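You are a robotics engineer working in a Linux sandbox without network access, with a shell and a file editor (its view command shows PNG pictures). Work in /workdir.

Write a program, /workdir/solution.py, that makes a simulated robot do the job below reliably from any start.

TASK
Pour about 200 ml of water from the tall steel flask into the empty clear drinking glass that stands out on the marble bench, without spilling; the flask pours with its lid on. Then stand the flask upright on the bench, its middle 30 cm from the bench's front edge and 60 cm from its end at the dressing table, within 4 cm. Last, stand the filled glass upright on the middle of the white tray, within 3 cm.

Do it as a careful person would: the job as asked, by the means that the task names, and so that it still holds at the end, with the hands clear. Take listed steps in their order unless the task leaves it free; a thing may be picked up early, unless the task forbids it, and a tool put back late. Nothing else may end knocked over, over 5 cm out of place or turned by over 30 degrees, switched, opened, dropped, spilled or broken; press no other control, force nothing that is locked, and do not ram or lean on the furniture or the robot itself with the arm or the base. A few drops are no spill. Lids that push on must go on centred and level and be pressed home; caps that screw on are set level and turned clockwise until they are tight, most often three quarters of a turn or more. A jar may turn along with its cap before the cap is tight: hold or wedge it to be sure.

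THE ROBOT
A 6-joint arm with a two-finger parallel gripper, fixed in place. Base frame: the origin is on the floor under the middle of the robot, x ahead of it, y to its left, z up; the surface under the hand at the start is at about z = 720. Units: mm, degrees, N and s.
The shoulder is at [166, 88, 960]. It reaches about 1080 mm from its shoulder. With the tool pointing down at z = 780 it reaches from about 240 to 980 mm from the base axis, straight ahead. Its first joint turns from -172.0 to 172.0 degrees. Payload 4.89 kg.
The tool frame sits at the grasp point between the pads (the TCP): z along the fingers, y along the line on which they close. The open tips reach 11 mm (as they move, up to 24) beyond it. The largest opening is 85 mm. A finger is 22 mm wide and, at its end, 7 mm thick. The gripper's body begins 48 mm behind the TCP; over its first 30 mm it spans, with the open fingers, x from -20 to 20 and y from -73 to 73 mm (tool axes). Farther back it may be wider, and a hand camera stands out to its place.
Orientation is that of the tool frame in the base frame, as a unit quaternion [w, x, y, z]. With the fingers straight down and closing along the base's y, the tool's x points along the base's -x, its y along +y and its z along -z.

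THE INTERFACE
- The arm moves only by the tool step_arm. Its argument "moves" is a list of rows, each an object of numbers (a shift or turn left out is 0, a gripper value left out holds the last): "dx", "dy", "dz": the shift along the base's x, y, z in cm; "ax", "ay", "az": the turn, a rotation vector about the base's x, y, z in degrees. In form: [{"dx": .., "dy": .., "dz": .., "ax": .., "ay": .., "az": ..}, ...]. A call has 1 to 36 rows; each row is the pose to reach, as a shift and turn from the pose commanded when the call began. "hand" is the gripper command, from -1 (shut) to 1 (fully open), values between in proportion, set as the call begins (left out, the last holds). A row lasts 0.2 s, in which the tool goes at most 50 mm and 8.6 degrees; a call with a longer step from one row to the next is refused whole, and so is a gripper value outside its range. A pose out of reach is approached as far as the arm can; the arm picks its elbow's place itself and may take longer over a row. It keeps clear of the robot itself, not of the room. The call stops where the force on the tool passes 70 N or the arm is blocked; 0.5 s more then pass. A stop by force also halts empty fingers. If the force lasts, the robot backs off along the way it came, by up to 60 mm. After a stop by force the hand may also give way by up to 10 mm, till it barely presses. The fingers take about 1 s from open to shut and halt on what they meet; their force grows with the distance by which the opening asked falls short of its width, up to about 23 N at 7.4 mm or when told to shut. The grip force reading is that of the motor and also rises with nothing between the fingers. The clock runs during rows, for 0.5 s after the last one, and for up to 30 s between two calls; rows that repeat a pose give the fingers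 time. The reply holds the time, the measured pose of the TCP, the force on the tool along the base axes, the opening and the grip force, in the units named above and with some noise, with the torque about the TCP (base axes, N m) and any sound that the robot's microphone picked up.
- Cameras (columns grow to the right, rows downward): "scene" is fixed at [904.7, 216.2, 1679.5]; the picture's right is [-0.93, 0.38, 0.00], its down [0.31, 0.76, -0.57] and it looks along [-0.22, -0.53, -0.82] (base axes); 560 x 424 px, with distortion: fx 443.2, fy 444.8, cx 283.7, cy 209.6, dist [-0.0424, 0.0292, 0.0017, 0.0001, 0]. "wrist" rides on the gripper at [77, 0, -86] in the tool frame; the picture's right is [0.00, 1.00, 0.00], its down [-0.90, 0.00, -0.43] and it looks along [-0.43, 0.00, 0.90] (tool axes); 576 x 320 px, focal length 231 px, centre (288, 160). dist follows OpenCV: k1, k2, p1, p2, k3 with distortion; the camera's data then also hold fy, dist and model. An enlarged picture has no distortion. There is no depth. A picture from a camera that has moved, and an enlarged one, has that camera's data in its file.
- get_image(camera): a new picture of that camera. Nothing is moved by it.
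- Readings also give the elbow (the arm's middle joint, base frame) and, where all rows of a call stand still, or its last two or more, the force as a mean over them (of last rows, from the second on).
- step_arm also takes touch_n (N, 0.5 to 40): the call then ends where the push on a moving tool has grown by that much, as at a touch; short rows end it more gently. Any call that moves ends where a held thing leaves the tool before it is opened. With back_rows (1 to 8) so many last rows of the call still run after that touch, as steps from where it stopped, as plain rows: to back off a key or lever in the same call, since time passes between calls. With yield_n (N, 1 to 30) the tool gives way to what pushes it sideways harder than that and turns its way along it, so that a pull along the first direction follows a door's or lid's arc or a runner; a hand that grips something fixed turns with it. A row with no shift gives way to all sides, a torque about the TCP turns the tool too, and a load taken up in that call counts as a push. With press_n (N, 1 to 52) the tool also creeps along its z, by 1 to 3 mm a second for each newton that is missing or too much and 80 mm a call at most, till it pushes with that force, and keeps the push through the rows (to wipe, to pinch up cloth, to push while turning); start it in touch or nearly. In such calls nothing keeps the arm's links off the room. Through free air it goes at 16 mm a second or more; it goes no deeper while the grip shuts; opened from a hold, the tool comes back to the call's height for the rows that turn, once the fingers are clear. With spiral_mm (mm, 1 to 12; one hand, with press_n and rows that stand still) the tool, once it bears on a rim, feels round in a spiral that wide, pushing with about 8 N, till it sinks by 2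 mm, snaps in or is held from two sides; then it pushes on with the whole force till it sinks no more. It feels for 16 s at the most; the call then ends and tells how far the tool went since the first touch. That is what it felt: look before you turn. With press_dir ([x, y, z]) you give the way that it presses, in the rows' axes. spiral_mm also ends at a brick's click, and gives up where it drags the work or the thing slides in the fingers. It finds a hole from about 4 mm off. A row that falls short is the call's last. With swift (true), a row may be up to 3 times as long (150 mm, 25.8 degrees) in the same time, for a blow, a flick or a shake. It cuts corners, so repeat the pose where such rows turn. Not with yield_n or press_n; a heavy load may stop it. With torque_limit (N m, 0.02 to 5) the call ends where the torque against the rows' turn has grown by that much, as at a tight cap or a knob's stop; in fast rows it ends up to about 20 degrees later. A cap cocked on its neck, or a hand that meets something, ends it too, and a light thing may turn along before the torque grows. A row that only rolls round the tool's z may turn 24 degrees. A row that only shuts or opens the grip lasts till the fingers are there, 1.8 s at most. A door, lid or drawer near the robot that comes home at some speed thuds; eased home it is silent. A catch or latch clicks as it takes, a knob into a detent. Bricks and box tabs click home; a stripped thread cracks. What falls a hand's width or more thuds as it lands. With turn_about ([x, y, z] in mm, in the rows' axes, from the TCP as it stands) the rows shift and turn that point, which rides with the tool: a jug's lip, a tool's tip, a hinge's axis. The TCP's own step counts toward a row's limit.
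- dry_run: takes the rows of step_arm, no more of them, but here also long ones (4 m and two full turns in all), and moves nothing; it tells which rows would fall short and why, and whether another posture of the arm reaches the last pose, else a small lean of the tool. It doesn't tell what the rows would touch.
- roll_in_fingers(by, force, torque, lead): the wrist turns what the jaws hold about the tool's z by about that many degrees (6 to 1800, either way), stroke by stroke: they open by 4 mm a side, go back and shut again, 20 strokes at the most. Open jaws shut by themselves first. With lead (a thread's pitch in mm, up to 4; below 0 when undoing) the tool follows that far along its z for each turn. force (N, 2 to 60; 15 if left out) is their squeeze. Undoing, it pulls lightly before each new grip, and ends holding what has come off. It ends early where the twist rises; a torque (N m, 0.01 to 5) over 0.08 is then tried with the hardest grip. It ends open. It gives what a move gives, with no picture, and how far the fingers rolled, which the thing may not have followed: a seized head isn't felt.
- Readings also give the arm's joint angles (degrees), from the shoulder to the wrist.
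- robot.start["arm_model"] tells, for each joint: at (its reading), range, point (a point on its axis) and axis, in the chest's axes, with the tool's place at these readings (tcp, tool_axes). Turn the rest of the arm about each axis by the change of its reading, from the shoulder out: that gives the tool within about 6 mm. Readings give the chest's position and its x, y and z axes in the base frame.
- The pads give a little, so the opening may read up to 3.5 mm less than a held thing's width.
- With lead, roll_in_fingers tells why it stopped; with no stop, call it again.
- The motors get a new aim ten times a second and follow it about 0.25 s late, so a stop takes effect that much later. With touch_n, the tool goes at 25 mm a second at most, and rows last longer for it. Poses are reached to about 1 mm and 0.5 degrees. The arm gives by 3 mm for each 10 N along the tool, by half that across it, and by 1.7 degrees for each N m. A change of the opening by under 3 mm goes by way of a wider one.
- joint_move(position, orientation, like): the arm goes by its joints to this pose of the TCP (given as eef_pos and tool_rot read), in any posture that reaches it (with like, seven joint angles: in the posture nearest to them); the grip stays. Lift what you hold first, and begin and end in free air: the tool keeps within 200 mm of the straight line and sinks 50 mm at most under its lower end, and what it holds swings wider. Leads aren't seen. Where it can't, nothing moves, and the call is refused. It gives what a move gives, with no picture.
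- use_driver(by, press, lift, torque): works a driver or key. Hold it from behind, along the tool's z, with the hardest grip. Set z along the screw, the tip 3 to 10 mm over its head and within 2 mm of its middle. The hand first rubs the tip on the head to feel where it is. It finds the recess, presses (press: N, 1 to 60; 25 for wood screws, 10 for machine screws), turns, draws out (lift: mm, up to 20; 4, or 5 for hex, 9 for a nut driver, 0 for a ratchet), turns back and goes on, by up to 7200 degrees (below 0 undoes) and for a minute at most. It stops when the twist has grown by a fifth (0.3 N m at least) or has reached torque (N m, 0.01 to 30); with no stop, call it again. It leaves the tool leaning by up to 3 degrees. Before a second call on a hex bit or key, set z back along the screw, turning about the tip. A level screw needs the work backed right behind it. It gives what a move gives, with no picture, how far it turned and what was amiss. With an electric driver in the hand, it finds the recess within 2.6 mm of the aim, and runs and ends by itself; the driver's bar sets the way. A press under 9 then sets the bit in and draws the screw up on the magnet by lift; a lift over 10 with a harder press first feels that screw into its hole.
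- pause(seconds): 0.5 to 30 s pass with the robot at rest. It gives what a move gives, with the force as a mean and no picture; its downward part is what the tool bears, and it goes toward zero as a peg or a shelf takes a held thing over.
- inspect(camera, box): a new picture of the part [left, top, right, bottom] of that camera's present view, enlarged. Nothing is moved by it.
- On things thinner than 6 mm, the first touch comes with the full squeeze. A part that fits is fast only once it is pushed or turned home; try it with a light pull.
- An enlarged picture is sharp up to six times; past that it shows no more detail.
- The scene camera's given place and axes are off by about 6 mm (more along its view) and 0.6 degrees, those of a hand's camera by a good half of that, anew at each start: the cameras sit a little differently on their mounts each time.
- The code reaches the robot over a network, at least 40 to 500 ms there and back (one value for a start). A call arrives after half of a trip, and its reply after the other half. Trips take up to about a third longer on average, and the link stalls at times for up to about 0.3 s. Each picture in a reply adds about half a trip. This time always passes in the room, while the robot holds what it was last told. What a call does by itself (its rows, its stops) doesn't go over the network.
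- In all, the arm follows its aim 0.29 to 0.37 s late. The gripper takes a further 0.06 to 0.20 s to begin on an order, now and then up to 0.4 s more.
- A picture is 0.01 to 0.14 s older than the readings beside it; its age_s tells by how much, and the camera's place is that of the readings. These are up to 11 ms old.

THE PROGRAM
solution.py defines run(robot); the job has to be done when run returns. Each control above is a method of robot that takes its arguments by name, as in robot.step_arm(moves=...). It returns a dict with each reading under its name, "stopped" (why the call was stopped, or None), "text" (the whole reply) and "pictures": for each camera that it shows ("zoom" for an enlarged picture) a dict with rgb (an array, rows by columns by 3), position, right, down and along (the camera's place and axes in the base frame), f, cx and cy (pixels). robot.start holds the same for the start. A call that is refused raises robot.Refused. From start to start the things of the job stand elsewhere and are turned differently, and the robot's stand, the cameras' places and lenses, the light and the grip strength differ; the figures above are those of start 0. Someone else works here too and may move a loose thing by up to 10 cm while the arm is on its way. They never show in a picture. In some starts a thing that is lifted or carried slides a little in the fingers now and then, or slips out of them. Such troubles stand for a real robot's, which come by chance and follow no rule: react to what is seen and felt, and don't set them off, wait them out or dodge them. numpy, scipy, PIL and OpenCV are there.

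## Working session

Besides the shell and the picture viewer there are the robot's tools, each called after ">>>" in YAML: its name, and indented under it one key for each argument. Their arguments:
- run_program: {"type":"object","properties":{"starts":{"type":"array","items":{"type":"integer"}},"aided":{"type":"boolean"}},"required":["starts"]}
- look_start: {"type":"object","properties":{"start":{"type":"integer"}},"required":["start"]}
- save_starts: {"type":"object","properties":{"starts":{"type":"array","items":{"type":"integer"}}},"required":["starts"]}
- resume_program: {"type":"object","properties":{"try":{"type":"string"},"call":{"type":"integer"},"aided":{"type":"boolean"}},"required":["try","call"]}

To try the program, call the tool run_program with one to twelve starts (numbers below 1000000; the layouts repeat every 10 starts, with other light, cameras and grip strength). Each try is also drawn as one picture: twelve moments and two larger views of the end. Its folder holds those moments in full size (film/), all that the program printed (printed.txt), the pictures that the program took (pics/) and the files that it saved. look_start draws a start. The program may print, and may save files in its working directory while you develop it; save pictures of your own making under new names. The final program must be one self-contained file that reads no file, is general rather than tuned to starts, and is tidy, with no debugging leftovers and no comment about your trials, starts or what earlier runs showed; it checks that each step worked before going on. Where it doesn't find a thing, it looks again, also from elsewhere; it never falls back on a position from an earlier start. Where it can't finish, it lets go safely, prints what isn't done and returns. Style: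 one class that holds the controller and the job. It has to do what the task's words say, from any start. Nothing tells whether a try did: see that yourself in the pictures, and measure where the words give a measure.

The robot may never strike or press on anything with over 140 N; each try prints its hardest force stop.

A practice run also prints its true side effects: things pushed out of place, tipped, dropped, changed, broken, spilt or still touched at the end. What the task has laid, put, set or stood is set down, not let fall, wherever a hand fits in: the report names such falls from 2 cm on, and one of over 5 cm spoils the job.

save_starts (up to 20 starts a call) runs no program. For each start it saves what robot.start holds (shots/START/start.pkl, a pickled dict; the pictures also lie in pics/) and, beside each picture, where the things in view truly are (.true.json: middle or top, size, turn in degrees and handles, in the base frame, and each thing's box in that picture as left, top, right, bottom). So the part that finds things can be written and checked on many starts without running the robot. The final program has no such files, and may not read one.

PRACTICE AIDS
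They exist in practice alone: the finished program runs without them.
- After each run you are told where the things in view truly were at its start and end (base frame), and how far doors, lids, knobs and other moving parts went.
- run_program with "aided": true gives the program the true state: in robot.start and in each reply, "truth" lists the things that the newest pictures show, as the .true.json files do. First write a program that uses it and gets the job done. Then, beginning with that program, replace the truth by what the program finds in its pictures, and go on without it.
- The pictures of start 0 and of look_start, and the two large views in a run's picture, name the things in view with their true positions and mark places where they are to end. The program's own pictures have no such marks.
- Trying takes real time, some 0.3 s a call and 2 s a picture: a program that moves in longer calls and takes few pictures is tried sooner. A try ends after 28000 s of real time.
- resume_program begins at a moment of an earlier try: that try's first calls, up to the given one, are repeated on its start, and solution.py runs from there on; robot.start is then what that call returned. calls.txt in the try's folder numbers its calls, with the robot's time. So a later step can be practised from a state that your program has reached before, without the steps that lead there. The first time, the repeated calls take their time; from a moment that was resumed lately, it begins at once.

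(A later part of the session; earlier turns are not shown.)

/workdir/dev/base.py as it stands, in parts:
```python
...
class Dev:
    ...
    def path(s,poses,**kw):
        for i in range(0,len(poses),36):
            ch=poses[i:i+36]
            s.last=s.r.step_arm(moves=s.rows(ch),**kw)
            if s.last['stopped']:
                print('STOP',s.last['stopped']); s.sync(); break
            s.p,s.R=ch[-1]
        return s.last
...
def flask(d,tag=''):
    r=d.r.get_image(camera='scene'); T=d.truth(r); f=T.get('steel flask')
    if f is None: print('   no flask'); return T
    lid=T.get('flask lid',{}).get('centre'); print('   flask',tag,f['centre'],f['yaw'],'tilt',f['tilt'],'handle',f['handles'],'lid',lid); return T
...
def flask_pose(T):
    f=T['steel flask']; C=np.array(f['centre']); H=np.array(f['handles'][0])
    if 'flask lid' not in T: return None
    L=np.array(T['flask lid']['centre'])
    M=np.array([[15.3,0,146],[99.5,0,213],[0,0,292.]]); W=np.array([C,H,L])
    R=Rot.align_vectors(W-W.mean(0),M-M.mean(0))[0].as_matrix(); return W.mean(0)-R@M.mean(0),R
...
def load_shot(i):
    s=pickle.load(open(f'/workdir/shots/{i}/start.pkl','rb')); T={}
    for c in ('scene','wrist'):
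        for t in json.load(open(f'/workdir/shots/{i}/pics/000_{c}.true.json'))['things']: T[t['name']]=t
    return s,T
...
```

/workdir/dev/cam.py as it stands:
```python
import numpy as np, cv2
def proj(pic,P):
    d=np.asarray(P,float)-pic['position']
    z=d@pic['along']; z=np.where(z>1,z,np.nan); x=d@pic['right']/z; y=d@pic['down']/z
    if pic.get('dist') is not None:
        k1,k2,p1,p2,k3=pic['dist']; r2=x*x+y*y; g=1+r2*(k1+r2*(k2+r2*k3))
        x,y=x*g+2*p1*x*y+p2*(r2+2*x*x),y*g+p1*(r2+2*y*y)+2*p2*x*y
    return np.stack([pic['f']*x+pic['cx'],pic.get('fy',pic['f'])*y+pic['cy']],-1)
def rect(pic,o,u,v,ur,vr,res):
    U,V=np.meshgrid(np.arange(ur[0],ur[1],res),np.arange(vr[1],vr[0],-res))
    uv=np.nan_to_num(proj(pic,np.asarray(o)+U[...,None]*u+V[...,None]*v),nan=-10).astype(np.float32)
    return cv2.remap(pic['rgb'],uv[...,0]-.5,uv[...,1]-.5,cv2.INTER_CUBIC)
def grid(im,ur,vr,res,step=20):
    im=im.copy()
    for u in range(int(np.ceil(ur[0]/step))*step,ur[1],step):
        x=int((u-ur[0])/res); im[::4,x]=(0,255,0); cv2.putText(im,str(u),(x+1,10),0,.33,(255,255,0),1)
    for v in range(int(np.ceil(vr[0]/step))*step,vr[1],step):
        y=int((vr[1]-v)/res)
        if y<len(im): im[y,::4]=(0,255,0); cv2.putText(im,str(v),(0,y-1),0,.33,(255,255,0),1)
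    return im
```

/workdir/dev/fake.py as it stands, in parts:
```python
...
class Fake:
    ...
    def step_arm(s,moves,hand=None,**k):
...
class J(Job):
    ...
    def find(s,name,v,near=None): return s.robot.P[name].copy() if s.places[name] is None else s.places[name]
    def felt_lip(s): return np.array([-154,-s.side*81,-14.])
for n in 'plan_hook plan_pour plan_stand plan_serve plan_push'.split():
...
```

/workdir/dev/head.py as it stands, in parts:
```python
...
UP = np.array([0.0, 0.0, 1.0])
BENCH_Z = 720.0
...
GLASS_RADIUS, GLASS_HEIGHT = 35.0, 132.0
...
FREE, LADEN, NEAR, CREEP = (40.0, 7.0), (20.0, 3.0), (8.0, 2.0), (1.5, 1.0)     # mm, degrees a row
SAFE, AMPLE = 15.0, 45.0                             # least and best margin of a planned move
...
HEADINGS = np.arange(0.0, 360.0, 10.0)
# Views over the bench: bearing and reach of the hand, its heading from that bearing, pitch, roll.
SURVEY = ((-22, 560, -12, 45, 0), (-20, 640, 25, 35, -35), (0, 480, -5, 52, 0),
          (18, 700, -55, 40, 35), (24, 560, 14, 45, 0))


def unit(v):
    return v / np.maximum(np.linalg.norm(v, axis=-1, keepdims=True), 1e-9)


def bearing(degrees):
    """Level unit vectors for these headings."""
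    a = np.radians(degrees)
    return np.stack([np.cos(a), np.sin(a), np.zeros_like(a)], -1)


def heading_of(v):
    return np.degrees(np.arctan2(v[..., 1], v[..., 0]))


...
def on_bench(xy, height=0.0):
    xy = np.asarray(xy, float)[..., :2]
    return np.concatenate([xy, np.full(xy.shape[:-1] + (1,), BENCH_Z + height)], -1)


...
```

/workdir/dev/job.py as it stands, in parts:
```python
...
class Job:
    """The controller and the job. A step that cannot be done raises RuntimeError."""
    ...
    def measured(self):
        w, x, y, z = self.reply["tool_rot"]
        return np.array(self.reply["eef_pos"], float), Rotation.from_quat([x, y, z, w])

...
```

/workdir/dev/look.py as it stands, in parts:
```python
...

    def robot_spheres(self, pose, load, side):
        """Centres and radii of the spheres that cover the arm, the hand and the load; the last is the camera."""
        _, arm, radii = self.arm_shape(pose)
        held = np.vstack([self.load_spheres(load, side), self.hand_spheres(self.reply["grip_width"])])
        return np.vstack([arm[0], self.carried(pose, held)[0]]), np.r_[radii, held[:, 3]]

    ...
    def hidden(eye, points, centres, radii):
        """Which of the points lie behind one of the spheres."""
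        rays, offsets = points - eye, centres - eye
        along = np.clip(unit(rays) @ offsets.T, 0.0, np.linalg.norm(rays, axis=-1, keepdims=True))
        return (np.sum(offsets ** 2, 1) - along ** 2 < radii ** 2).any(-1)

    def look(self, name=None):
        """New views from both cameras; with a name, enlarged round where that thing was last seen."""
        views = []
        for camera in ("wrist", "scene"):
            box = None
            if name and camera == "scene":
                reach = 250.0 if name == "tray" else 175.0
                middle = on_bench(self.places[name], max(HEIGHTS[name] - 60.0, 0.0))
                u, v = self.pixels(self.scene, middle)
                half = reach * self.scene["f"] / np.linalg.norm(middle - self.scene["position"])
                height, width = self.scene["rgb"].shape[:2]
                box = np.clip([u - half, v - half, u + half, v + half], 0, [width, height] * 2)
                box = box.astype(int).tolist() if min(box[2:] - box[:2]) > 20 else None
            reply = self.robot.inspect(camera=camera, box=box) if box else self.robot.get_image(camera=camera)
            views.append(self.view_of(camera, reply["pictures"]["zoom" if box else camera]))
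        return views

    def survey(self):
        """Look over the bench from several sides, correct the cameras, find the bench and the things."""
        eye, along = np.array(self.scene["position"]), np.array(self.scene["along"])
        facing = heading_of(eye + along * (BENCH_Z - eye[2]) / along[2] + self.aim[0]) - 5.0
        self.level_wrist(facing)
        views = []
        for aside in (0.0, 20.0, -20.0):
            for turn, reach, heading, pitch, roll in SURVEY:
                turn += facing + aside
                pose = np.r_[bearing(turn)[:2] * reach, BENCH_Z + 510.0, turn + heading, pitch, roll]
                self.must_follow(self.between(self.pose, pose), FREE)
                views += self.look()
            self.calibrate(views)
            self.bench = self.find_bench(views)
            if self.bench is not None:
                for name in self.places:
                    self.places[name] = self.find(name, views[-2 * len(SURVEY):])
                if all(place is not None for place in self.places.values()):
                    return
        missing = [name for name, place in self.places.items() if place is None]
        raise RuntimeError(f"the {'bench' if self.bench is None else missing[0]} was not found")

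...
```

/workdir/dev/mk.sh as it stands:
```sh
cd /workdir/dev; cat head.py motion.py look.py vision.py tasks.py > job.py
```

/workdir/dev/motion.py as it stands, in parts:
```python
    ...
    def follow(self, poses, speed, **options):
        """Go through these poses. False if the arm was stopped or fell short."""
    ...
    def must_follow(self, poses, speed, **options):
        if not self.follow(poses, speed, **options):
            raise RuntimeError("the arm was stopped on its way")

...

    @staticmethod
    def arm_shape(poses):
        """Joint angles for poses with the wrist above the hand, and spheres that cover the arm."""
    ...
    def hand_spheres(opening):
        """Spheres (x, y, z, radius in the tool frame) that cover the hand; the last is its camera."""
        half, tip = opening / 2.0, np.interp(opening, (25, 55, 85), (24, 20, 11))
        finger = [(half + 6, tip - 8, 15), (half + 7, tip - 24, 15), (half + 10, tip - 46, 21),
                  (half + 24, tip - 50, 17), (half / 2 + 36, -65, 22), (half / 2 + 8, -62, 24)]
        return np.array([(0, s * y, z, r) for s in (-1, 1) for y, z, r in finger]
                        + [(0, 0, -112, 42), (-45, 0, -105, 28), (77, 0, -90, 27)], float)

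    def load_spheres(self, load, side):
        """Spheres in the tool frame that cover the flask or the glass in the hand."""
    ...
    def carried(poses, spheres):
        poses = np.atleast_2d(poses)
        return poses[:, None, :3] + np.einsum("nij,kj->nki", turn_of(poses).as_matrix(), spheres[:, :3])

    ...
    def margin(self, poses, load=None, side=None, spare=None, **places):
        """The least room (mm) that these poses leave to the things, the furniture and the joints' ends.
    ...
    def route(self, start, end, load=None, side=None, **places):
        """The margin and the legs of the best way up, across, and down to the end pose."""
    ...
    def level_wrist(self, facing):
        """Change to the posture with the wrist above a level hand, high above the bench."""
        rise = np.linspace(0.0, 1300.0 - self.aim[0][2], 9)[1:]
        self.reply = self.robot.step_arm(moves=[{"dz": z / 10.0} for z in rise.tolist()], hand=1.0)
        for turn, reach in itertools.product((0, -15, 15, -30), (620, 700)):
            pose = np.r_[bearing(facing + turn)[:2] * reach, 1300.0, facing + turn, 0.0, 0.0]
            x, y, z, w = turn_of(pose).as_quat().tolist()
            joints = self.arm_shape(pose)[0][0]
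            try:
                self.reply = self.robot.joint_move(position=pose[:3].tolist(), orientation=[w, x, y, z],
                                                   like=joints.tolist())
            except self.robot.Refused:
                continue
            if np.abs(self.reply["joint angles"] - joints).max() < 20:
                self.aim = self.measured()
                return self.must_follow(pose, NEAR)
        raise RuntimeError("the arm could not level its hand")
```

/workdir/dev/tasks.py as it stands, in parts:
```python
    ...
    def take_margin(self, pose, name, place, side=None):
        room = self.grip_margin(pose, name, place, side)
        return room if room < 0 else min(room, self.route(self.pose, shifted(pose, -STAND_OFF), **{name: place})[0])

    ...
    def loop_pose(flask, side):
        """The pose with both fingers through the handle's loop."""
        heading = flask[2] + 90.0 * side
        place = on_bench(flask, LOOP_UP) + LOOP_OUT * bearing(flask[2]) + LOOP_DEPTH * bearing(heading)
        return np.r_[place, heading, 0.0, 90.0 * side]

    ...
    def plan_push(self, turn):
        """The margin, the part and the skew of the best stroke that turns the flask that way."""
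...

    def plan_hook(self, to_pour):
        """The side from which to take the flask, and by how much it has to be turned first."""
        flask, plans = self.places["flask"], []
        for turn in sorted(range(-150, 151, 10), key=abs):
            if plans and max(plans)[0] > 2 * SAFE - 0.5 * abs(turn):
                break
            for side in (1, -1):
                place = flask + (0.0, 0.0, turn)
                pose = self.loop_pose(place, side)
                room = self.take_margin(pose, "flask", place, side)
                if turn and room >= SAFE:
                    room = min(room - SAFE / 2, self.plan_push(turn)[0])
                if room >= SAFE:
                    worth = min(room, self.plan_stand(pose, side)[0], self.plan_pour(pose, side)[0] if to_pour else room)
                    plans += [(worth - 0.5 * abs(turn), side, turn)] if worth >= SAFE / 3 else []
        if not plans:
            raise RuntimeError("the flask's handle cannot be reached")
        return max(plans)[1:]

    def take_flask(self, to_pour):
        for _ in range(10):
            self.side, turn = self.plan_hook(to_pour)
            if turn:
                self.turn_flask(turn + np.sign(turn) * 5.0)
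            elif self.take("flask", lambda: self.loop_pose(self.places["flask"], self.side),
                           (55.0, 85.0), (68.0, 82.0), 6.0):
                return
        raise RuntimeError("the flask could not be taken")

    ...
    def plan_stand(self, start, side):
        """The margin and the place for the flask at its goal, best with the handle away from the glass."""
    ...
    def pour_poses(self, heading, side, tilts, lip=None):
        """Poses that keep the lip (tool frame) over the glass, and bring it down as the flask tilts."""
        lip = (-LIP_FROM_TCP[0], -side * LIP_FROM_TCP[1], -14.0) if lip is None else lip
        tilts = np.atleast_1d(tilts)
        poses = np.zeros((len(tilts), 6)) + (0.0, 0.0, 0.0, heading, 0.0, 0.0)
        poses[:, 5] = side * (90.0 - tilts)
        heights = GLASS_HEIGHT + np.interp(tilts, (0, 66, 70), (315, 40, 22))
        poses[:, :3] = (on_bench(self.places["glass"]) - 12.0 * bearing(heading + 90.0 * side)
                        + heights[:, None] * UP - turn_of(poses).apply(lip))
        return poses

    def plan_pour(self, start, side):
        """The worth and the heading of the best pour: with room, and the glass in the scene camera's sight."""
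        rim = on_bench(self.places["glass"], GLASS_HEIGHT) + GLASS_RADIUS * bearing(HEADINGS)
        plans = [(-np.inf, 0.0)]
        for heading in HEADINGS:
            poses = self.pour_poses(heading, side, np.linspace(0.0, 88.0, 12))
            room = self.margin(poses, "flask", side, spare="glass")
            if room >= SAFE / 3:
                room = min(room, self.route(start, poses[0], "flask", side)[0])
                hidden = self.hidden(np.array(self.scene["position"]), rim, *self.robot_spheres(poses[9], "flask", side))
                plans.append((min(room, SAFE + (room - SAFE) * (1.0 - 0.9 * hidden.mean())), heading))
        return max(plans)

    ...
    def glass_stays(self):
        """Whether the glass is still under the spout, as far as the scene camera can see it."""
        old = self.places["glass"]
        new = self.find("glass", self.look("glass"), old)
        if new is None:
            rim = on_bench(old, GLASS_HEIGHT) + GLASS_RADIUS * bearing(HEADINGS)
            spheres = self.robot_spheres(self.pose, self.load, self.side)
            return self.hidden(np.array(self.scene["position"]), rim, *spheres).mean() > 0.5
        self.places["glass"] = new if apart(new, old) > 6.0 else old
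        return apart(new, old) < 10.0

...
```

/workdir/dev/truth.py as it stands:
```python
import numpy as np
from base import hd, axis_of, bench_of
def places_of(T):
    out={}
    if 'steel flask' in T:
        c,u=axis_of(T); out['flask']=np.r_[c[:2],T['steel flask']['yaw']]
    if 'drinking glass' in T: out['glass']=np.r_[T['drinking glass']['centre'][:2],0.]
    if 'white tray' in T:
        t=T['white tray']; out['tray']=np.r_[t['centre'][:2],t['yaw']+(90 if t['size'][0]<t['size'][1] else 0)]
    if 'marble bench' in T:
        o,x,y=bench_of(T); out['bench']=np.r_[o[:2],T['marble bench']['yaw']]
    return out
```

```bash
cd /workdir/dev; python - <<'E'
s=open('tasks.py').read()
a=s.index('    def plan_hook'); b=s.index('    def take_flask')
s=s[:a]+'''    def plan_hook(self, to_pour):
        """The side from which to take the flask, and by how much it has to be turned first."""
        plans = []
        for turn, side in itertools.product(sorted(range(-150, 151, 10), key=abs), (1, -1)):
            cost = 20.0 + 0.5 * abs(turn) if turn else 0.0
            if plans and max(plans)[0] >= 2 * SAFE - cost:
                break
            place = self.places["flask"] + (0.0, 0.0, turn)
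            pose = self.loop_pose(place, side)
            room = self.take_margin(pose, "flask", place, side)
            if room >= SAFE and turn:
                room = min(room, 2 * self.plan_push(turn)[0])
            if room >= SAFE:
                room = min(room, 2 * SAFE, 2 * self.plan_stand(pose, side)[0])
            if room >= SAFE and (not to_pour or self.plan_pour(pose, side)[0] >= SAFE):
                plans.append((room - cost, side, turn))
        if not plans:
            raise RuntimeError("the flask's handle cannot be reached")
        return max(plans)[1:]

'''+s[b:]
a=s.index('    def plan_pour'); b=s.index('    def felt_lip')
s=s[:a]+'''    def rim_in_sight(self, pose, side):
        """The share of the glass's rim that the scene camera sees past the arm and the flask."""
        rim = on_bench(self.places["glass"], GLASS_HEIGHT) + GLASS_RADIUS * bearing(HEADINGS)
        return 1.0 - self.hidden(np.array(self.scene["position"]), rim, *self.robot_spheres(pose, "flask", side)).mean()

    def plan_pour(self, start, side):
        """The worth and the heading of the best pour: with room, and the glass in the scene camera's sight."""
        plans = [(-np.inf, 0.0)]
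        for heading in HEADINGS:
            poses = self.pour_poses(heading, side, np.linspace(0.0, 88.0, 12))
            room = self.margin(poses, "flask", side, spare="glass")
            if room > 0:
                room = min(room, self.route(start, poses[0], "flask", side)[0])
                sight = self.rim_in_sight(poses[0], side) + 2 * self.rim_in_sight(poses[9], side)
                plans.append((room + 20.0 * sight * (room >= SAFE), heading))
        return max(plans)

'''+s[b:]
s=s.replace('''            rim = on_bench(old, GLASS_HEIGHT) + GLASS_RADIUS * bearing(HEADINGS)
            spheres = self.robot_spheres(self.pose, self.load, self.side)
            return self.hidden(np.array(self.scene["position"]), rim, *spheres).mean() > 0.5
''','''            return self.rim_in_sight(self.pose, self.side) < 0.5
''').replace('(315, 40, 22)','(325, 40, 22)')
open('tasks.py','w').write(s)
E
sh mk.sh; python fake.py 0 1 2 3 4 5 6 7 8 9; python -c "
from base import *
s,T=load_shot(0); print(s['arm_model']['range'])"
```

```text
0
    plan_hook 0.4s [1, 10]
    plan_push 0.0s [40.0, (0.0, 88.0, 270.0, 12.5, 45.0, (35.0, 24.0)), 20.0]
    plan_hook 0.3s [1, 0]
    plan_pour 0.1s [86.0, 350.0]
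    plan_stand 0.1s [45.0, [548.0, -383.0, 240.0]]
    plan_serve 0.1s [40.0, [1027.0, -339.0, 825.0, 320.0, 0.0, 0.0]]
Done: 192 ml poured, the flask at its place, the glass on the tray.
    sim 306 s, 99 calls, cpu 1.6
1
    plan_hook 0.8s [-1, -20]
    plan_push 0.0s [45.0, (0.0, 88.0, 270.0, 12.5, 45.0, (35.0, 24.0)), 30.0]
    plan_hook 0.3s [-1, 0]
    plan_pour 0.2s [83.0, 120.0]
    plan_stand 0.1s [45.0, [514.0, -499.0, 140.0]]
    plan_serve 0.1s [45.0, [879.0, -300.0, 825.0, 340.0, 0.0, 0.0]]
Done: 192 ml poured, the flask at its place, the glass on the tray.
    sim 309 s, 100 calls, cpu 2.3
2
    plan_hook 0.9s [-1, -30]
    plan_push 0.0s [45.0, (0.0, 88.0, 270.0, 12.5, 45.0, (35.0, 24.0)), 30.0]
    plan_hook 0.4s [-1, 0]
    plan_pour 0.2s [87.0, 120.0]
    plan_stand 0.2s [45.0, [479.0, -393.0, 140.0]]
    plan_serve 0.1s [45.0, [838.0, -262.0, 825.0, 320.0, 0.0, 0.0]]
Done: 192 ml poured, the flask at its place, the glass on the tray.
    sim 320 s, 104 calls, cpu 2.5
3
    plan_hook 0.3s [1, 0]
    plan_pour 0.2s [88.0, 310.0]
    plan_stand 0.1s [45.0, [548.0, -454.0, 240.0]]
    plan_serve 0.1s [19.0, [998.0, -433.0, 825.0, 320.0, 0.0, 0.0]]
Done: 192 ml poured, the flask at its place, the glass on the tray.
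    sim 267 s, 85 calls, cpu 1.2
4
    plan_hook 0.4s [1, 0]
    plan_pour 0.2s [74.0, 290.0]
    plan_stand 0.1s [45.0, [609.0, -383.0, 280.0]]
    plan_serve 0.1s [45.0, [907.0, 67.0, 825.0, 20.0, 0.0, 0.0]]
Done: 192 ml poured, the flask at its place, the glass on the tray.
    sim 279 s, 88 calls, cpu 1.3
5
    plan_hook 0.4s [-1, -10]
    plan_push 0.0s [45.0, (0.0, 88.0, 270.0, 12.5, 45.0, (35.0, 24.0)), 20.0]
    plan_hook 0.3s [-1, 0]
    plan_pour 0.1s [87.0, 340.0]
    plan_stand 0.1s [45.0, [517.0, -290.0, 180.0]]
    plan_serve 0.1s [43.0, [821.0, 78.0, 825.0, 0.0, 0.0, 0.0]]
Done: 192 ml poured, the flask at its place, the glass on the tray.
    sim 311 s, 100 calls, cpu 1.7
6
    plan_hook 1.0s [1, -40]
    plan_push 0.0s [45.0, (180.0, 66.0, 281.0, 10.0, 25.0, (26.0, 40.0)), 20.0]
    plan_hook 0.7s [1, -10]
    plan_push 0.0s [45.0, (180.0, 66.0, 281.0, 10.0, 25.0, (26.0, 40.0)), 20.0]
    plan_hook 0.2s [1, 0]
    plan_pour 0.1s [87.0, 0.0]
    plan_stand 0.1s [45.0, [548.0, -383.0, 240.0]]
    plan_serve 0.1s [45.0, [933.0, -270.0, 825.0, 320.0, 0.0, 0.0]]
Done: 192 ml poured, the flask at its place, the glass on the tray.
    sim 333 s, 111 calls, cpu 2.8
7
    plan_hook 0.3s [-1, 0]
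    plan_pour 0.2s [90.0, 350.0]
    plan_stand 0.1s [45.0, [567.0, -240.0, 180.0]]
    plan_serve 0.1s [45.0, [910.0, 171.0, 825.0, 10.0, 0.0, 0.0]]
Done: 192 ml poured, the flask at its place, the glass on the tray.
    sim 288 s, 90 calls, cpu 1.3
8
    plan_hook 0.2s [1, 0]
    plan_pour 0.1s [81.0, 40.0]
    plan_stand 0.1s [45.0, [512.0, -489.0, 240.0]]
    plan_serve 0.1s [45.0, [945.0, -237.0, 825.0, 350.0, 0.0, 0.0]]
Done: 192 ml poured, the flask at its place, the glass on the tray.
    sim 276 s, 88 calls, cpu 1.1
9
    plan_hook 0.3s [-1, 0]
    plan_pour 0.2s [90.0, 80.0]
    plan_stand 0.1s [45.0, [785.0, 85.0, 180.0]]
    plan_serve 0.1s [42.0, [700.0, 557.0, 825.0, 40.0, 0.0, 0.0]]
Done: 192 ml poured, the flask at its place, the glass on the tray.
    sim 270 s, 85 calls, cpu 1.3
[[-170.0, 170.0], [-95.0, 112.0], [0.0, 0.0], [2.0, 164.0], [-66.0, 273.0], [-170.0, 170.0], [-175.0, 175.0]]
```

```bash
cd /workdir/dev; cat > aided.py <<'E'
import sys,time,pickle; sys.path.insert(0,'/workdir/dev')
import numpy as np
from job import *
from truth import places_of
from base import flask_pose
np.set_printoptions(precision=1,suppress=True,linewidth=200)
def T_of(r):
    t=r.get('truth') or []
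    if isinstance(t,dict): t=t['things']
    return {x['name']:x for x in t}
class Spy:
    def __init__(s,robot): s.r=robot; s.start=robot.start; s.Refused=robot.Refused; s.T=T_of(robot.start); s.n=0; s.fresh={}
    def __getattr__(s,name):
        f=getattr(s.r,name)
        def g(**k):
            r=f(**k); s.n+=1
            if r.get('pictures'): s.fresh=T_of(r); s.T.update(s.fresh)
            if name in('step_arm','pause','joint_move'):
                o={a:b for a,b in k.items() if a not in('moves','like','position','orientation')}
                print(f"#{s.n} t{r['t']:.0f} {name}",len(k.get('moves',[])) or '',o or '','p',r['eef_pos'],'F',r.get('mean force',r['contact_force']),'M',r['moment'],'w',r['grip_width'],'q5 %.0f q6 %.0f'%tuple(r['joint angles'][5:]),('STOP '+r['stopped']) if r['stopped'] else '',r.get('sound') or r.get('sounds') or '')
            return r
        return g
class Logged(Job):
    dump=None
    def look(s,name=None):
        V=Job.look(s,name)
        for v in V: v['id']=s.robot.n
        if s.dump is not None:
            s.dump.append(dict(name=name,near=None if name is None else s.places[name].copy(),pose=s.pose.copy(),load=s.load,side=s.side,width=s.reply['grip_width'],measured=s.measured(),pics=s.raw[-2:],T=dict(s.robot.T),n=s.robot.n))
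        T=s.robot.T
        if 'steel flask' in T:
            f=T['steel flask']; msg=f"      look {name}: flask {places_of(T)['flask']} tilt {f['tilt']}"
            if s.load=='flask' and 'flask lid' in T:
                o,R=flask_pose(T); tip=o+R@[-75,0,291]; p,Rt=s.measured(); g=np.array(T['drinking glass']['centre'])
                d=tip-g-[0,0,66]; msg+=f" real tilt {np.degrees(np.arccos(R[2,2])):.1f} cmd {90-abs(s.pose[5]):.1f} tip(tool) {Rt.inv().apply(tip-p)} tip-rim: along {d@bearing(s.pose[3]+90*s.side):.1f} side {d@bearing(s.pose[3]):.1f} up {d[2]:.1f} poured {s.poured:.0f}"
            g=T.get('drinking glass',{}); print(msg,'glass',g.get('centre'),g.get('tilt'))
        return V
    def view_of(s,camera,picture):
        s.raw=getattr(s,'raw',[])[-1:]+[(camera,picture)]
        return s.make_view(camera,picture)
    def make_view(s,camera,picture): return Job.view_of(s,camera,picture)
for n in 'plan_hook plan_pour plan_stand plan_serve plan_push take set_down search still_there glass_stays felt_lip'.split():
    def mk(n,f):
        def g(s,*a,**k):
            plan=n.startswith('plan'); d=getattr(s,'depth',0); s.depth=d+plan
            if n in('take','set_down','search'): print('>>',n,a[:1])
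            try: r=f(s,*a,**k)
            finally: s.depth=d
            if d==0 and (n!='plan_serve' or s.load): print('<<',n,r)
            return r
        return g
    setattr(Logged,n,mk(n,getattr(Job,n)))
class Aided(Logged):
    def make_view(s,camera,picture): return {}
    def calibrate(s,v): pass
    def find_bench(s,v): return places_of(s.robot.T)['bench']
    def find(s,name,v,near=None): return places_of(s.robot.T)[name]
def go(cls,robot):
    j=cls(Spy(robot)); j.dump=[]
    try: j.run()
    finally: pickle.dump(dict(start=robot.start,looks=j.dump),open('dump.pkl','wb'))
E
cat > ../solution.py <<'E'
import sys; sys.path.insert(0,'/workdir/dev')
import aided
def run(robot): aided.go(aided.Aided,robot)
E
```

```text
(no output)
```

>>> run_program:
  starts: [3,1]
  aided: true

```text
start 3: the program ran to its end; ended at 17 s after 10 calls; force stops 0; side effects: none; picture: runs/013_start3/film.png
truly, at the start (base frame, mm): steel flask middle [636.0, -682.0, 866.0], turned -170.0 degrees; drinking glass middle [660.0, -290.0, 786.0], turned 6.0 degrees; marble bench top [605.0, -527.0, 720.0], turned -135.0 degrees; white tray middle [998.0, -433.0, 729.0], turned -150.0 degrees
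truly, at the end (base frame, mm): steel flask middle [636.0, -682.0, 866.0], turned -170.0 degrees; drinking glass middle [660.0, -290.0, 786.0], turned 6.0 degrees; marble bench top [605.0, -527.0, 720.0], turned -135.0 degrees; white tray middle [998.0, -433.0, 729.0], turned -150.0 degrees
#1 t2 step_arm 8 {'hand': 1.0} p [622.9, -141.1, 1299.5] F [-0.1, -0.1, -0.4] M [-0.05, 0.01, -0.03] w 85.2 q5 90 q6 -27  
#2 t6 joint_move   p [519.8, -337.5, 1299.6] F [-0.4, 0.4, -0.2] M [-0.02, 0.0, 0.01] w 85.2 q5 -60 q6 0  
#3 t8 step_arm 1  p [520.6, -336.8, 1300.8] F [-1.2, -0.2, -0.3] M [0.01, -0.02, -0.01] w 85.2 q5 -60 q6 -0  
#4 t10 step_arm 9  p [321.2, -458.5, 1231.2] F [0.0, -0.1, -0.3] M [0.01, 0.01, 0.04] w 85.2 q5 -81 q6 -9  
      look None: flask [ 651.1 -679.3 -170. ] tilt 0 glass [660.0, -290.0, 786.0] 0
#7 t14 step_arm 10  p [385.4, -510.8, 1231.3] F [0.0, -0.4, 0.2] M [0.02, -0.02, -0.02] w 85.2 q5 -45 q6 -79  
      look None: flask [ 651.1 -679.3 -170. ] tilt 0 glass [660.0, -290.0, 786.0] 0
#10 t16 step_arm 7  p [400.6, -307.0, 1228.5] F [0.4, 0.6, 0.2] M [0.0, -0.03, -0.01] w 85.2 q5 -68 q6 -35  
Stopped, because the arm was stopped on its way. Not done: finding the things, pouring the water, standing the flask at its place, standing the glass on the tray, checking the flask's place.

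start 1: the program ran to its end; ended at 16 s after 10 calls; force stops 0; side effects: none; picture: runs/013_start1/film.png
truly, at the start (base frame, mm): steel flask middle [605.0, -434.0, 866.0], turned 165.0 degrees; drinking glass middle [698.0, -145.0, 786.0], turned 58.0 degrees; marble bench top [569.0, -562.0, 720.0], turned -135.0 degrees; white tray middle [879.0, -300.0, 729.0], turned -134.0 degrees; flask lid middle [620.0, -438.0, 1012.0], turned 165.0 degrees
truly, at the end (base frame, mm): steel flask middle [605.0, -434.0, 866.0], turned 165.0 degrees; drinking glass middle [698.0, -145.0, 786.0], turned 58.0 degrees; marble bench top [569.0, -562.0, 720.0], turned -135.0 degrees; white tray middle [879.0, -300.0, 729.0], turned -134.0 degrees; flask lid middle [620.0, -438.0, 1012.0], turned 165.0 degrees
#1 t2 step_arm 8 {'hand': 1.0} p [465.8, -310.4, 1299.9] F [0.0, -1.0, -0.3] M [0.01, -0.02, -0.01] w 85.2 q5 90 q6 -53  
#2 t6 joint_move   p [461.6, -414.1, 1299.5] F [-0.7, -0.3, 0.6] M [0.01, -0.01, -0.01] w 85.2 q5 -60 q6 0  
#3 t7 step_arm 1  p [462.0, -414.2, 1300.8] F [-0.2, -0.5, 1.0] M [0.0, 0.0, 0.01] w 85.2 q5 -60 q6 0  
#4 t10 step_arm 9  p [245.6, -502.8, 1230.2] F [0.0, -0.3, 0.7] M [0.01, 0.02, -0.02] w 85.2 q5 -81 q6 -9  
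      look None: flask [ 619.8 -438.   165. ] tilt 0 glass [698.0, -145.0, 786.0] 0
#7 t13 step_arm 10  p [301.5, -563.7, 1231.2] F [-0.2, 0.0, -0.3] M [-0.01, -0.01, 0.01] w 85.2 q5 -45 q6 -80  
      look None: flask [ 619.8 -438.   165. ] tilt 0 glass [698.0, -145.0, 786.0] 0
#10 t16 step_arm 7  p [345.8, -365.1, 1228.5] F [-0.4, 0.1, -0.7] M [-0.05, 0.03, -0.02] w 85.2 q5 -67 q6 -35  
Stopped, because the arm was stopped on its way. Not done: finding the things, pouring the water, standing the flask at its place, standing the glass on the tray, checking the flask's place.
```

```bash
cd /workdir/dev; python - <<'E'
s=open('aided.py').read()
s=s.replace("""            return r
        return g
class Logged""","""                s.text=r['text']; s.q=r['joint angles']
            return r
        return g
class Logged""",1)
s=s.replace("    def view_of(","""    def follow(s,poses,speed,**k):
        ok=Job.follow(s,poses,speed,**k)
        if not ok and not s.reply['stopped']: print('SHORT of',np.atleast_2d(poses)[-1],'model',s.arm_shape(np.atleast_2d(poses)[-1])[0],'real',s.robot.q,s.robot.text[:600])
        return ok
    def view_of(""",1)
open('aided.py','w').write(s)
E
```

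```text
(no output)
```

>>> run_program:
  starts: [3]
  aided: true

```text
start 3: the program ran to its end; ended at 17 s after 10 calls; force stops 0; side effects: none; picture: runs/014_start3/film.png
truly, at the start (base frame, mm): steel flask middle [636.0, -682.0, 866.0], turned -170.0 degrees; drinking glass middle [660.0, -290.0, 786.0], turned 6.0 degrees; marble bench top [605.0, -527.0, 720.0], turned -135.0 degrees; white tray middle [998.0, -433.0, 729.0], turned -150.0 degrees
truly, at the end (base frame, mm): steel flask middle [636.0, -682.0, 866.0], turned -170.0 degrees; drinking glass middle [660.0, -290.0, 786.0], turned 6.0 degrees; marble bench top [605.0, -527.0, 720.0], turned -135.0 degrees; white tray middle [998.0, -433.0, 729.0], turned -150.0 degrees
#1 t2 step_arm 8 {'hand': 1.0} p [623.3, -140.7, 1299.6] F [-0.1, -0.1, -0.5] M [-0.05, 0.01, -0.03] w 85.2 q5 90 q6 -27  
#2 t6 joint_move   p [519.9, -337.2, 1299.8] F [-0.4, 0.4, -0.1] M [-0.02, 0.0, 0.01] w 85.2 q5 -60 q6 0  
#3 t7 step_arm 1  p [520.0, -336.9, 1299.9] F [-0.2, -0.7, -0.2] M [-0.05, -0.01, -0.01] w 85.2 q5 -61 q6 -0  
#4 t10 step_arm 9  p [320.8, -458.1, 1231.0] F [-0.3, -0.2, -0.7] M [0.0, -0.01, -0.01] w 85.2 q5 -82 q6 -9  
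      look None: flask [ 651.1 -679.3 -170. ] tilt 0 glass [660.0, -290.0, 786.0] 0
#7 t14 step_arm 10  p [385.8, -511.6, 1231.2] F [-0.3, -0.5, -0.8] M [0.01, -0.02, 0.03] w 85.2 q5 -45 q6 -79  
      look None: flask [ 651.1 -679.3 -170. ] tilt 0 glass [660.0, -290.0, 786.0] 0
#10 t16 step_arm 7  p [400.1, -307.7, 1227.5] F [-0.1, -0.1, -0.3] M [0.01, 0.02, 0.0] w 85.2 q5 -68 q6 -35  
SHORT of [ 402.7 -261.2 1230.   -38.    52.     0. ] model [[-65.3  -6.8  -0.   82.6 -69.  -73.6   0. ]] real [-71.6, -4.5, 0.0, 82.2, -66.5, -67.7, -34.8] t: 16.4
eef_pos: [400.1, -307.7, 1227.5]
tool_rot: [0.131, 0.905, -0.238, 0.328]
contact_force: [-0.1, -0.1, -0.3]
moment: [0.01, 0.02, 0.0]
grip_width: 85.2
grasp_force: 0.0
joint angles: [-71.6, -4.5, 0.0, 82.2, -66.5, -67.7, -34.8]
elbow: [52.7, 34.2, 1385.3]
out of reach, approached as far as the arm can: row 6 (row 6: joint 4 at its end (1 is at the shoulder); short by 12.0 mm and 2.0 degrees)
joints allow a turn about the tool's z of: [210.0, -140.0]
chest position: [0.1, 0.2, 959.9]
chest axes: [[1.0, 0.0001, 0.0], [-0.0001, 1.0, 0.0], [0.0, 0.0, 1.0]]
Stopped, because the arm was stopped on its way. Not done: finding the things, pouring the water, standing the flask at its place, standing the glass on the tray, checking the flask's place.
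```

```bash
cd /workdir/dev; python - <<'E'
s=open('head.py').read()
a=s.index('# Views over'); b=s.index('def unit')
s=s[:a]+'''# Views over the bench: bearing and reach of the hand, its heading from that bearing, pitch, roll.
SURVEY_Z = BENCH_Z + 510.0
STEEP_VIEWS = ((25, 500, -50, 85, 180), (-20, 500, 45, 85, 180))
SLANT_VIEWS = ((-22, 580, -10, 35, 0), (-10, 640, 25, 28, -35), (22, 660, -50, 35, 20), (18, 560, 0, 35, 0))


'''+s[b:]
open('head.py','w').write(s)
s=open('motion.py').read()
s=s.replace('''        rise = np.linspace(0.0, 1300.0 - self.aim[0][2], 9)[1:]
        self.reply = self.robot.step_arm(moves=[{"dz": z / 10.0} for z in rise.tolist()], hand=1.0)
''','').replace('reach, 1300.0, facing','reach, SURVEY_Z + 50.0, facing')
open('motion.py','w').write(s)
s=open('look.py').read()
a=s.index('    def robot_spheres'); b=s.index('    @staticmethod\n    def hidden')
s=s[:a]+'''    def robot_spheres(self, camera, pose, load, side):
        """Centres and radii of the spheres that cover what of the robot and its load a camera can see."""
        held = np.vstack([self.load_spheres(load, side), self.hand_spheres(self.reply["grip_width"])])
        if camera == "wrist":
            return self.carried(pose, held[:-3])[0], held[:-3, 3]
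        _, arm, radii = self.arm_shape(pose)
        return np.vstack([arm[0], self.carried(pose, held)[0]]), np.r_[radii, held[:, 3]]

'''+s[b:]
s=s.replace('''    def look(self, name=None):
        """New views from both cameras; with a name, enlarged round where that thing was last seen."""
        views = []
        for camera in ("wrist", "scene"):''','''    def look(self, name=None, cameras=("wrist", "scene")):
        """New views; with a name, the scene is enlarged round where that thing was last seen."""
        views = []
        for camera in cameras:''')
a=s.index('    def survey'); b=s.index('        missing = ')
s=s[:a]+'''    def look_from(self, facing, stations, cameras):
        views = []
        for turn, reach, heading, pitch, roll in stations:
            pose = np.r_[bearing(facing + turn)[:2] * reach, SURVEY_Z, facing + turn + heading, pitch, roll]
            self.must_follow(pose, FREE)
            views += self.look(cameras=cameras)
        return views

    def survey(self):
        """Look over the bench from several sides, correct the cameras, find the bench and the things."""
        eye, along = np.array(self.scene["position"]), np.array(self.scene["along"])
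        facing = heading_of(eye + along * (BENCH_Z - eye[2]) / along[2] + self.aim[0]) - 5.0
        rise = np.linspace(0.0, max(SURVEY_Z - self.aim[0][2], 0.0), 9)[1:]
        self.reply = self.robot.step_arm(moves=[{"dz": z / 10.0} for z in rise.tolist()], hand=1.0)
        self.aim = self.aim[0] + rise[-1] * UP, self.aim[1]
        views = self.look_from(facing, STEEP_VIEWS, ("wrist",))
        self.level_wrist(facing)
        for aside in (0.0, 20.0, -20.0):
            fresh = self.look_from(facing + aside, SLANT_VIEWS, ("wrist", "scene"))
            views += fresh
            self.calibrate(views)
            self.bench = self.find_bench(views)
            if self.bench is not None:
                self.places = {name: self.find(name, fresh if aside else views) for name in self.places}
                if all(place is not None for place in self.places.values()):
                    return
'''+s[b:]
open('look.py','w').write(s)
s=open('tasks.py').read()
s=s.replace('''        return 1.0 - self.hidden(np.array(self.scene["position"]), rim, *self.robot_spheres(pose, "flask", side)).mean()''','''        spheres = self.robot_spheres("scene", pose, "flask", side)
        return 1.0 - self.hidden(np.array(self.scene["position"]), rim, *spheres).mean()''')
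open('tasks.py','w').write(s)
s=open('aided.py').read()
s=s.replace("def look(s,name=None):\n        V=Job.look(s,name)","def look(s,name=None,cameras=('wrist','scene')):\n        V=Job.look(s,name,cameras)").replace("pics=s.raw[-2:]","pics=s.raw[-len(cameras):]")
open('aided.py','w').write(s)
s=open('fake.py').read().replace('def look(s,name=None)','def look(s,name=None,cameras=0)'); open('fake.py','w').write(s)
E
sh mk.sh; python - <<'E'
from job import *
np.set_printoptions(precision=0,suppress=True)
for t,r,h,p,ro in SLANT_VIEWS: print(Job.arm_shape(np.r_[bearing(t)[:2]*r,SURVEY_Z,t+h,p,ro])[0])
E
python fake.py 3
```

```text
[[-44.  -4.  -0.  84. -45. -80.   0.]]
[[-44.   8.  -0.  77. -50. -41. -35.]]
[[  27.   26.    0.   51.  -63. -132.   20.]]
[[ -5.  -7.  -0.  87. -47. -72.   0.]]
3
    plan_hook 0.3s [1, 0]
    plan_pour 0.2s [88.0, 310.0]
    plan_stand 0.1s [45.0, [548.0, -454.0, 240.0]]
    plan_serve 0.1s [19.0, [998.0, -433.0, 825.0, 320.0, 0.0, 0.0]]
Done: 192 ml poured, the flask at its place, the glass on the tray.
    sim 268 s, 86 calls, cpu 1.2
```

>>> run_program:
  starts: [3]
  aided: true

```text
start 3: the program ran to its end; ended at 1650 s after 998 calls; force stops 0; side effects: none; picture: runs/015_start3/film.png
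truly, at the start (base frame, mm): steel flask middle [636.0, -682.0, 866.0], turned -170.0 degrees; drinking glass middle [660.0, -290.0, 786.0], turned 6.0 degrees; marble bench top [605.0, -527.0, 720.0], turned -135.0 degrees; white tray middle [998.0, -433.0, 729.0], turned -150.0 degrees
truly, at the end (base frame, mm): steel flask middle [531.0, -469.0, 866.0], turned -120.0 degrees; drinking glass middle [995.0, -431.0, 790.0], turned 16.0 degrees; marble bench top [605.0, -527.0, 720.0], turned -135.0 degrees; white tray middle [997.0, -433.0, 729.0], turned -150.0 degrees; flask lid middle [539.0, -456.0, 1012.0], turned -120.0 degrees
e now lies on the row's line, as far along as the tool got 
#979 t1624 pause  {'seconds': 1.0} p [996.0, -431.4, 823.9] F [-0.09, -0.01, -3.88] M [0.01, -0.01, -0.02] w 67.0 q5 -100 q6 0  
#980 t1625 step_arm 9 {'touch_n': 2.328} p [996.0, -431.5, 823.9] F [-0.1, 0.0, -2.8] M [0.0, -0.06, 0.04] w 67.0 q5 -100 q6 0 STOP stopped in row 3: the force on the tool changed by as much as was asked; the commanded pose now lies on the row's line, as far along as the tool got 
#981 t1627 pause  {'seconds': 1.0} p [996.1, -431.5, 823.9] F [0.2, 0.01, -3.86] M [-0.02, 0.02, 0.01] w 67.0 q5 -100 q6 0  
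#982 t1628 step_arm 9 {'touch_n': 2.316} p [996.1, -431.6, 823.9] F [0.6, -0.6, -3.1] M [0.01, -0.03, -0.01] w 67.0 q5 -100 q6 0 STOP stopped in row 3: the force on the tool changed by as much as was asked; the commanded pose now lies on the row's line, as far along as the tool got 
#983 t1630 pause  {'seconds': 1.0} p [995.5, -431.3, 823.9] F [0.64, -0.57, -1.78] M [0.05, -0.06, -0.01] w 67.0 q5 -100 q6 0  
#984 t1631 step_arm 9 {'touch_n': 1.2} p [995.7, -430.8, 824.0] F [0.3, -1.2, -0.1] M [0.03, -0.05, -0.03] w 67.0 q5 -100 q6 -0 STOP stopped in row 2: the force on the tool changed by as much as was asked; the commanded pose now lies on the row's line, as far along as the tool got 
#985 t1632 pause  {'seconds': 1.0} p [995.7, -430.8, 824.0] F [-0.37, -0.56, -0.03] M [0.06, -0.02, -0.01] w 67.0 q5 -100 q6 -0  
#986 t1635 step_arm 7 {'hand': 1.0} p [996.0, -430.6, 823.8] F [0.05, -0.23, -0.06] M [-0.01, -0.01, 0.03] w 85.4 q5 -100 q6 -0  
#987 t1640 step_arm 21  p [919.6, -367.5, 823.6] F [0.4, -0.1, 0.3] M [-0.01, -0.02, 0.01] w 85.4 q5 -102 q6 -0  
<< set_down None
>> search ('glass',)
#988 t1643 step_arm 9  p [919.4, -368.0, 1149.8] F [-0.3, -0.6, 0.0] M [0.03, -0.02, 0.01] w 85.4 q5 -102 q6 -0  
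#989 t1644 step_arm 3  p [828.5, -372.8, 1190.5] F [0.1, 0.8, 0.4] M [0.01, -0.05, 0.01] w 85.4 q5 -69 q6 0  
#990 t1647 step_arm 9  p [828.3, -371.3, 1189.4] F [0.0, 0.0, 0.0] M [-0.01, 0.01, 0.03] w 85.4 q5 -72 q6 -8  
      look glass: flask [ 538.6 -455.7 -120. ] tilt 0 glass [995.0, -431.0, 790.0] 0
      look glass: flask [ 538.6 -455.7 -120. ] tilt 0 glass [995.0, -431.0, 790.0] 0
<< search None
      look tray: flask [ 538.6 -455.7 -120. ] tilt 0 glass [995.0, -431.0, 790.0] 0
<< still_there True
      look flask: flask [ 538.6 -455.7 -120. ] tilt 0 glass [995.0, -431.0, 790.0] 0
<< still_there True
Done: 212 ml poured, the flask at its place, the glass on the tray.
```

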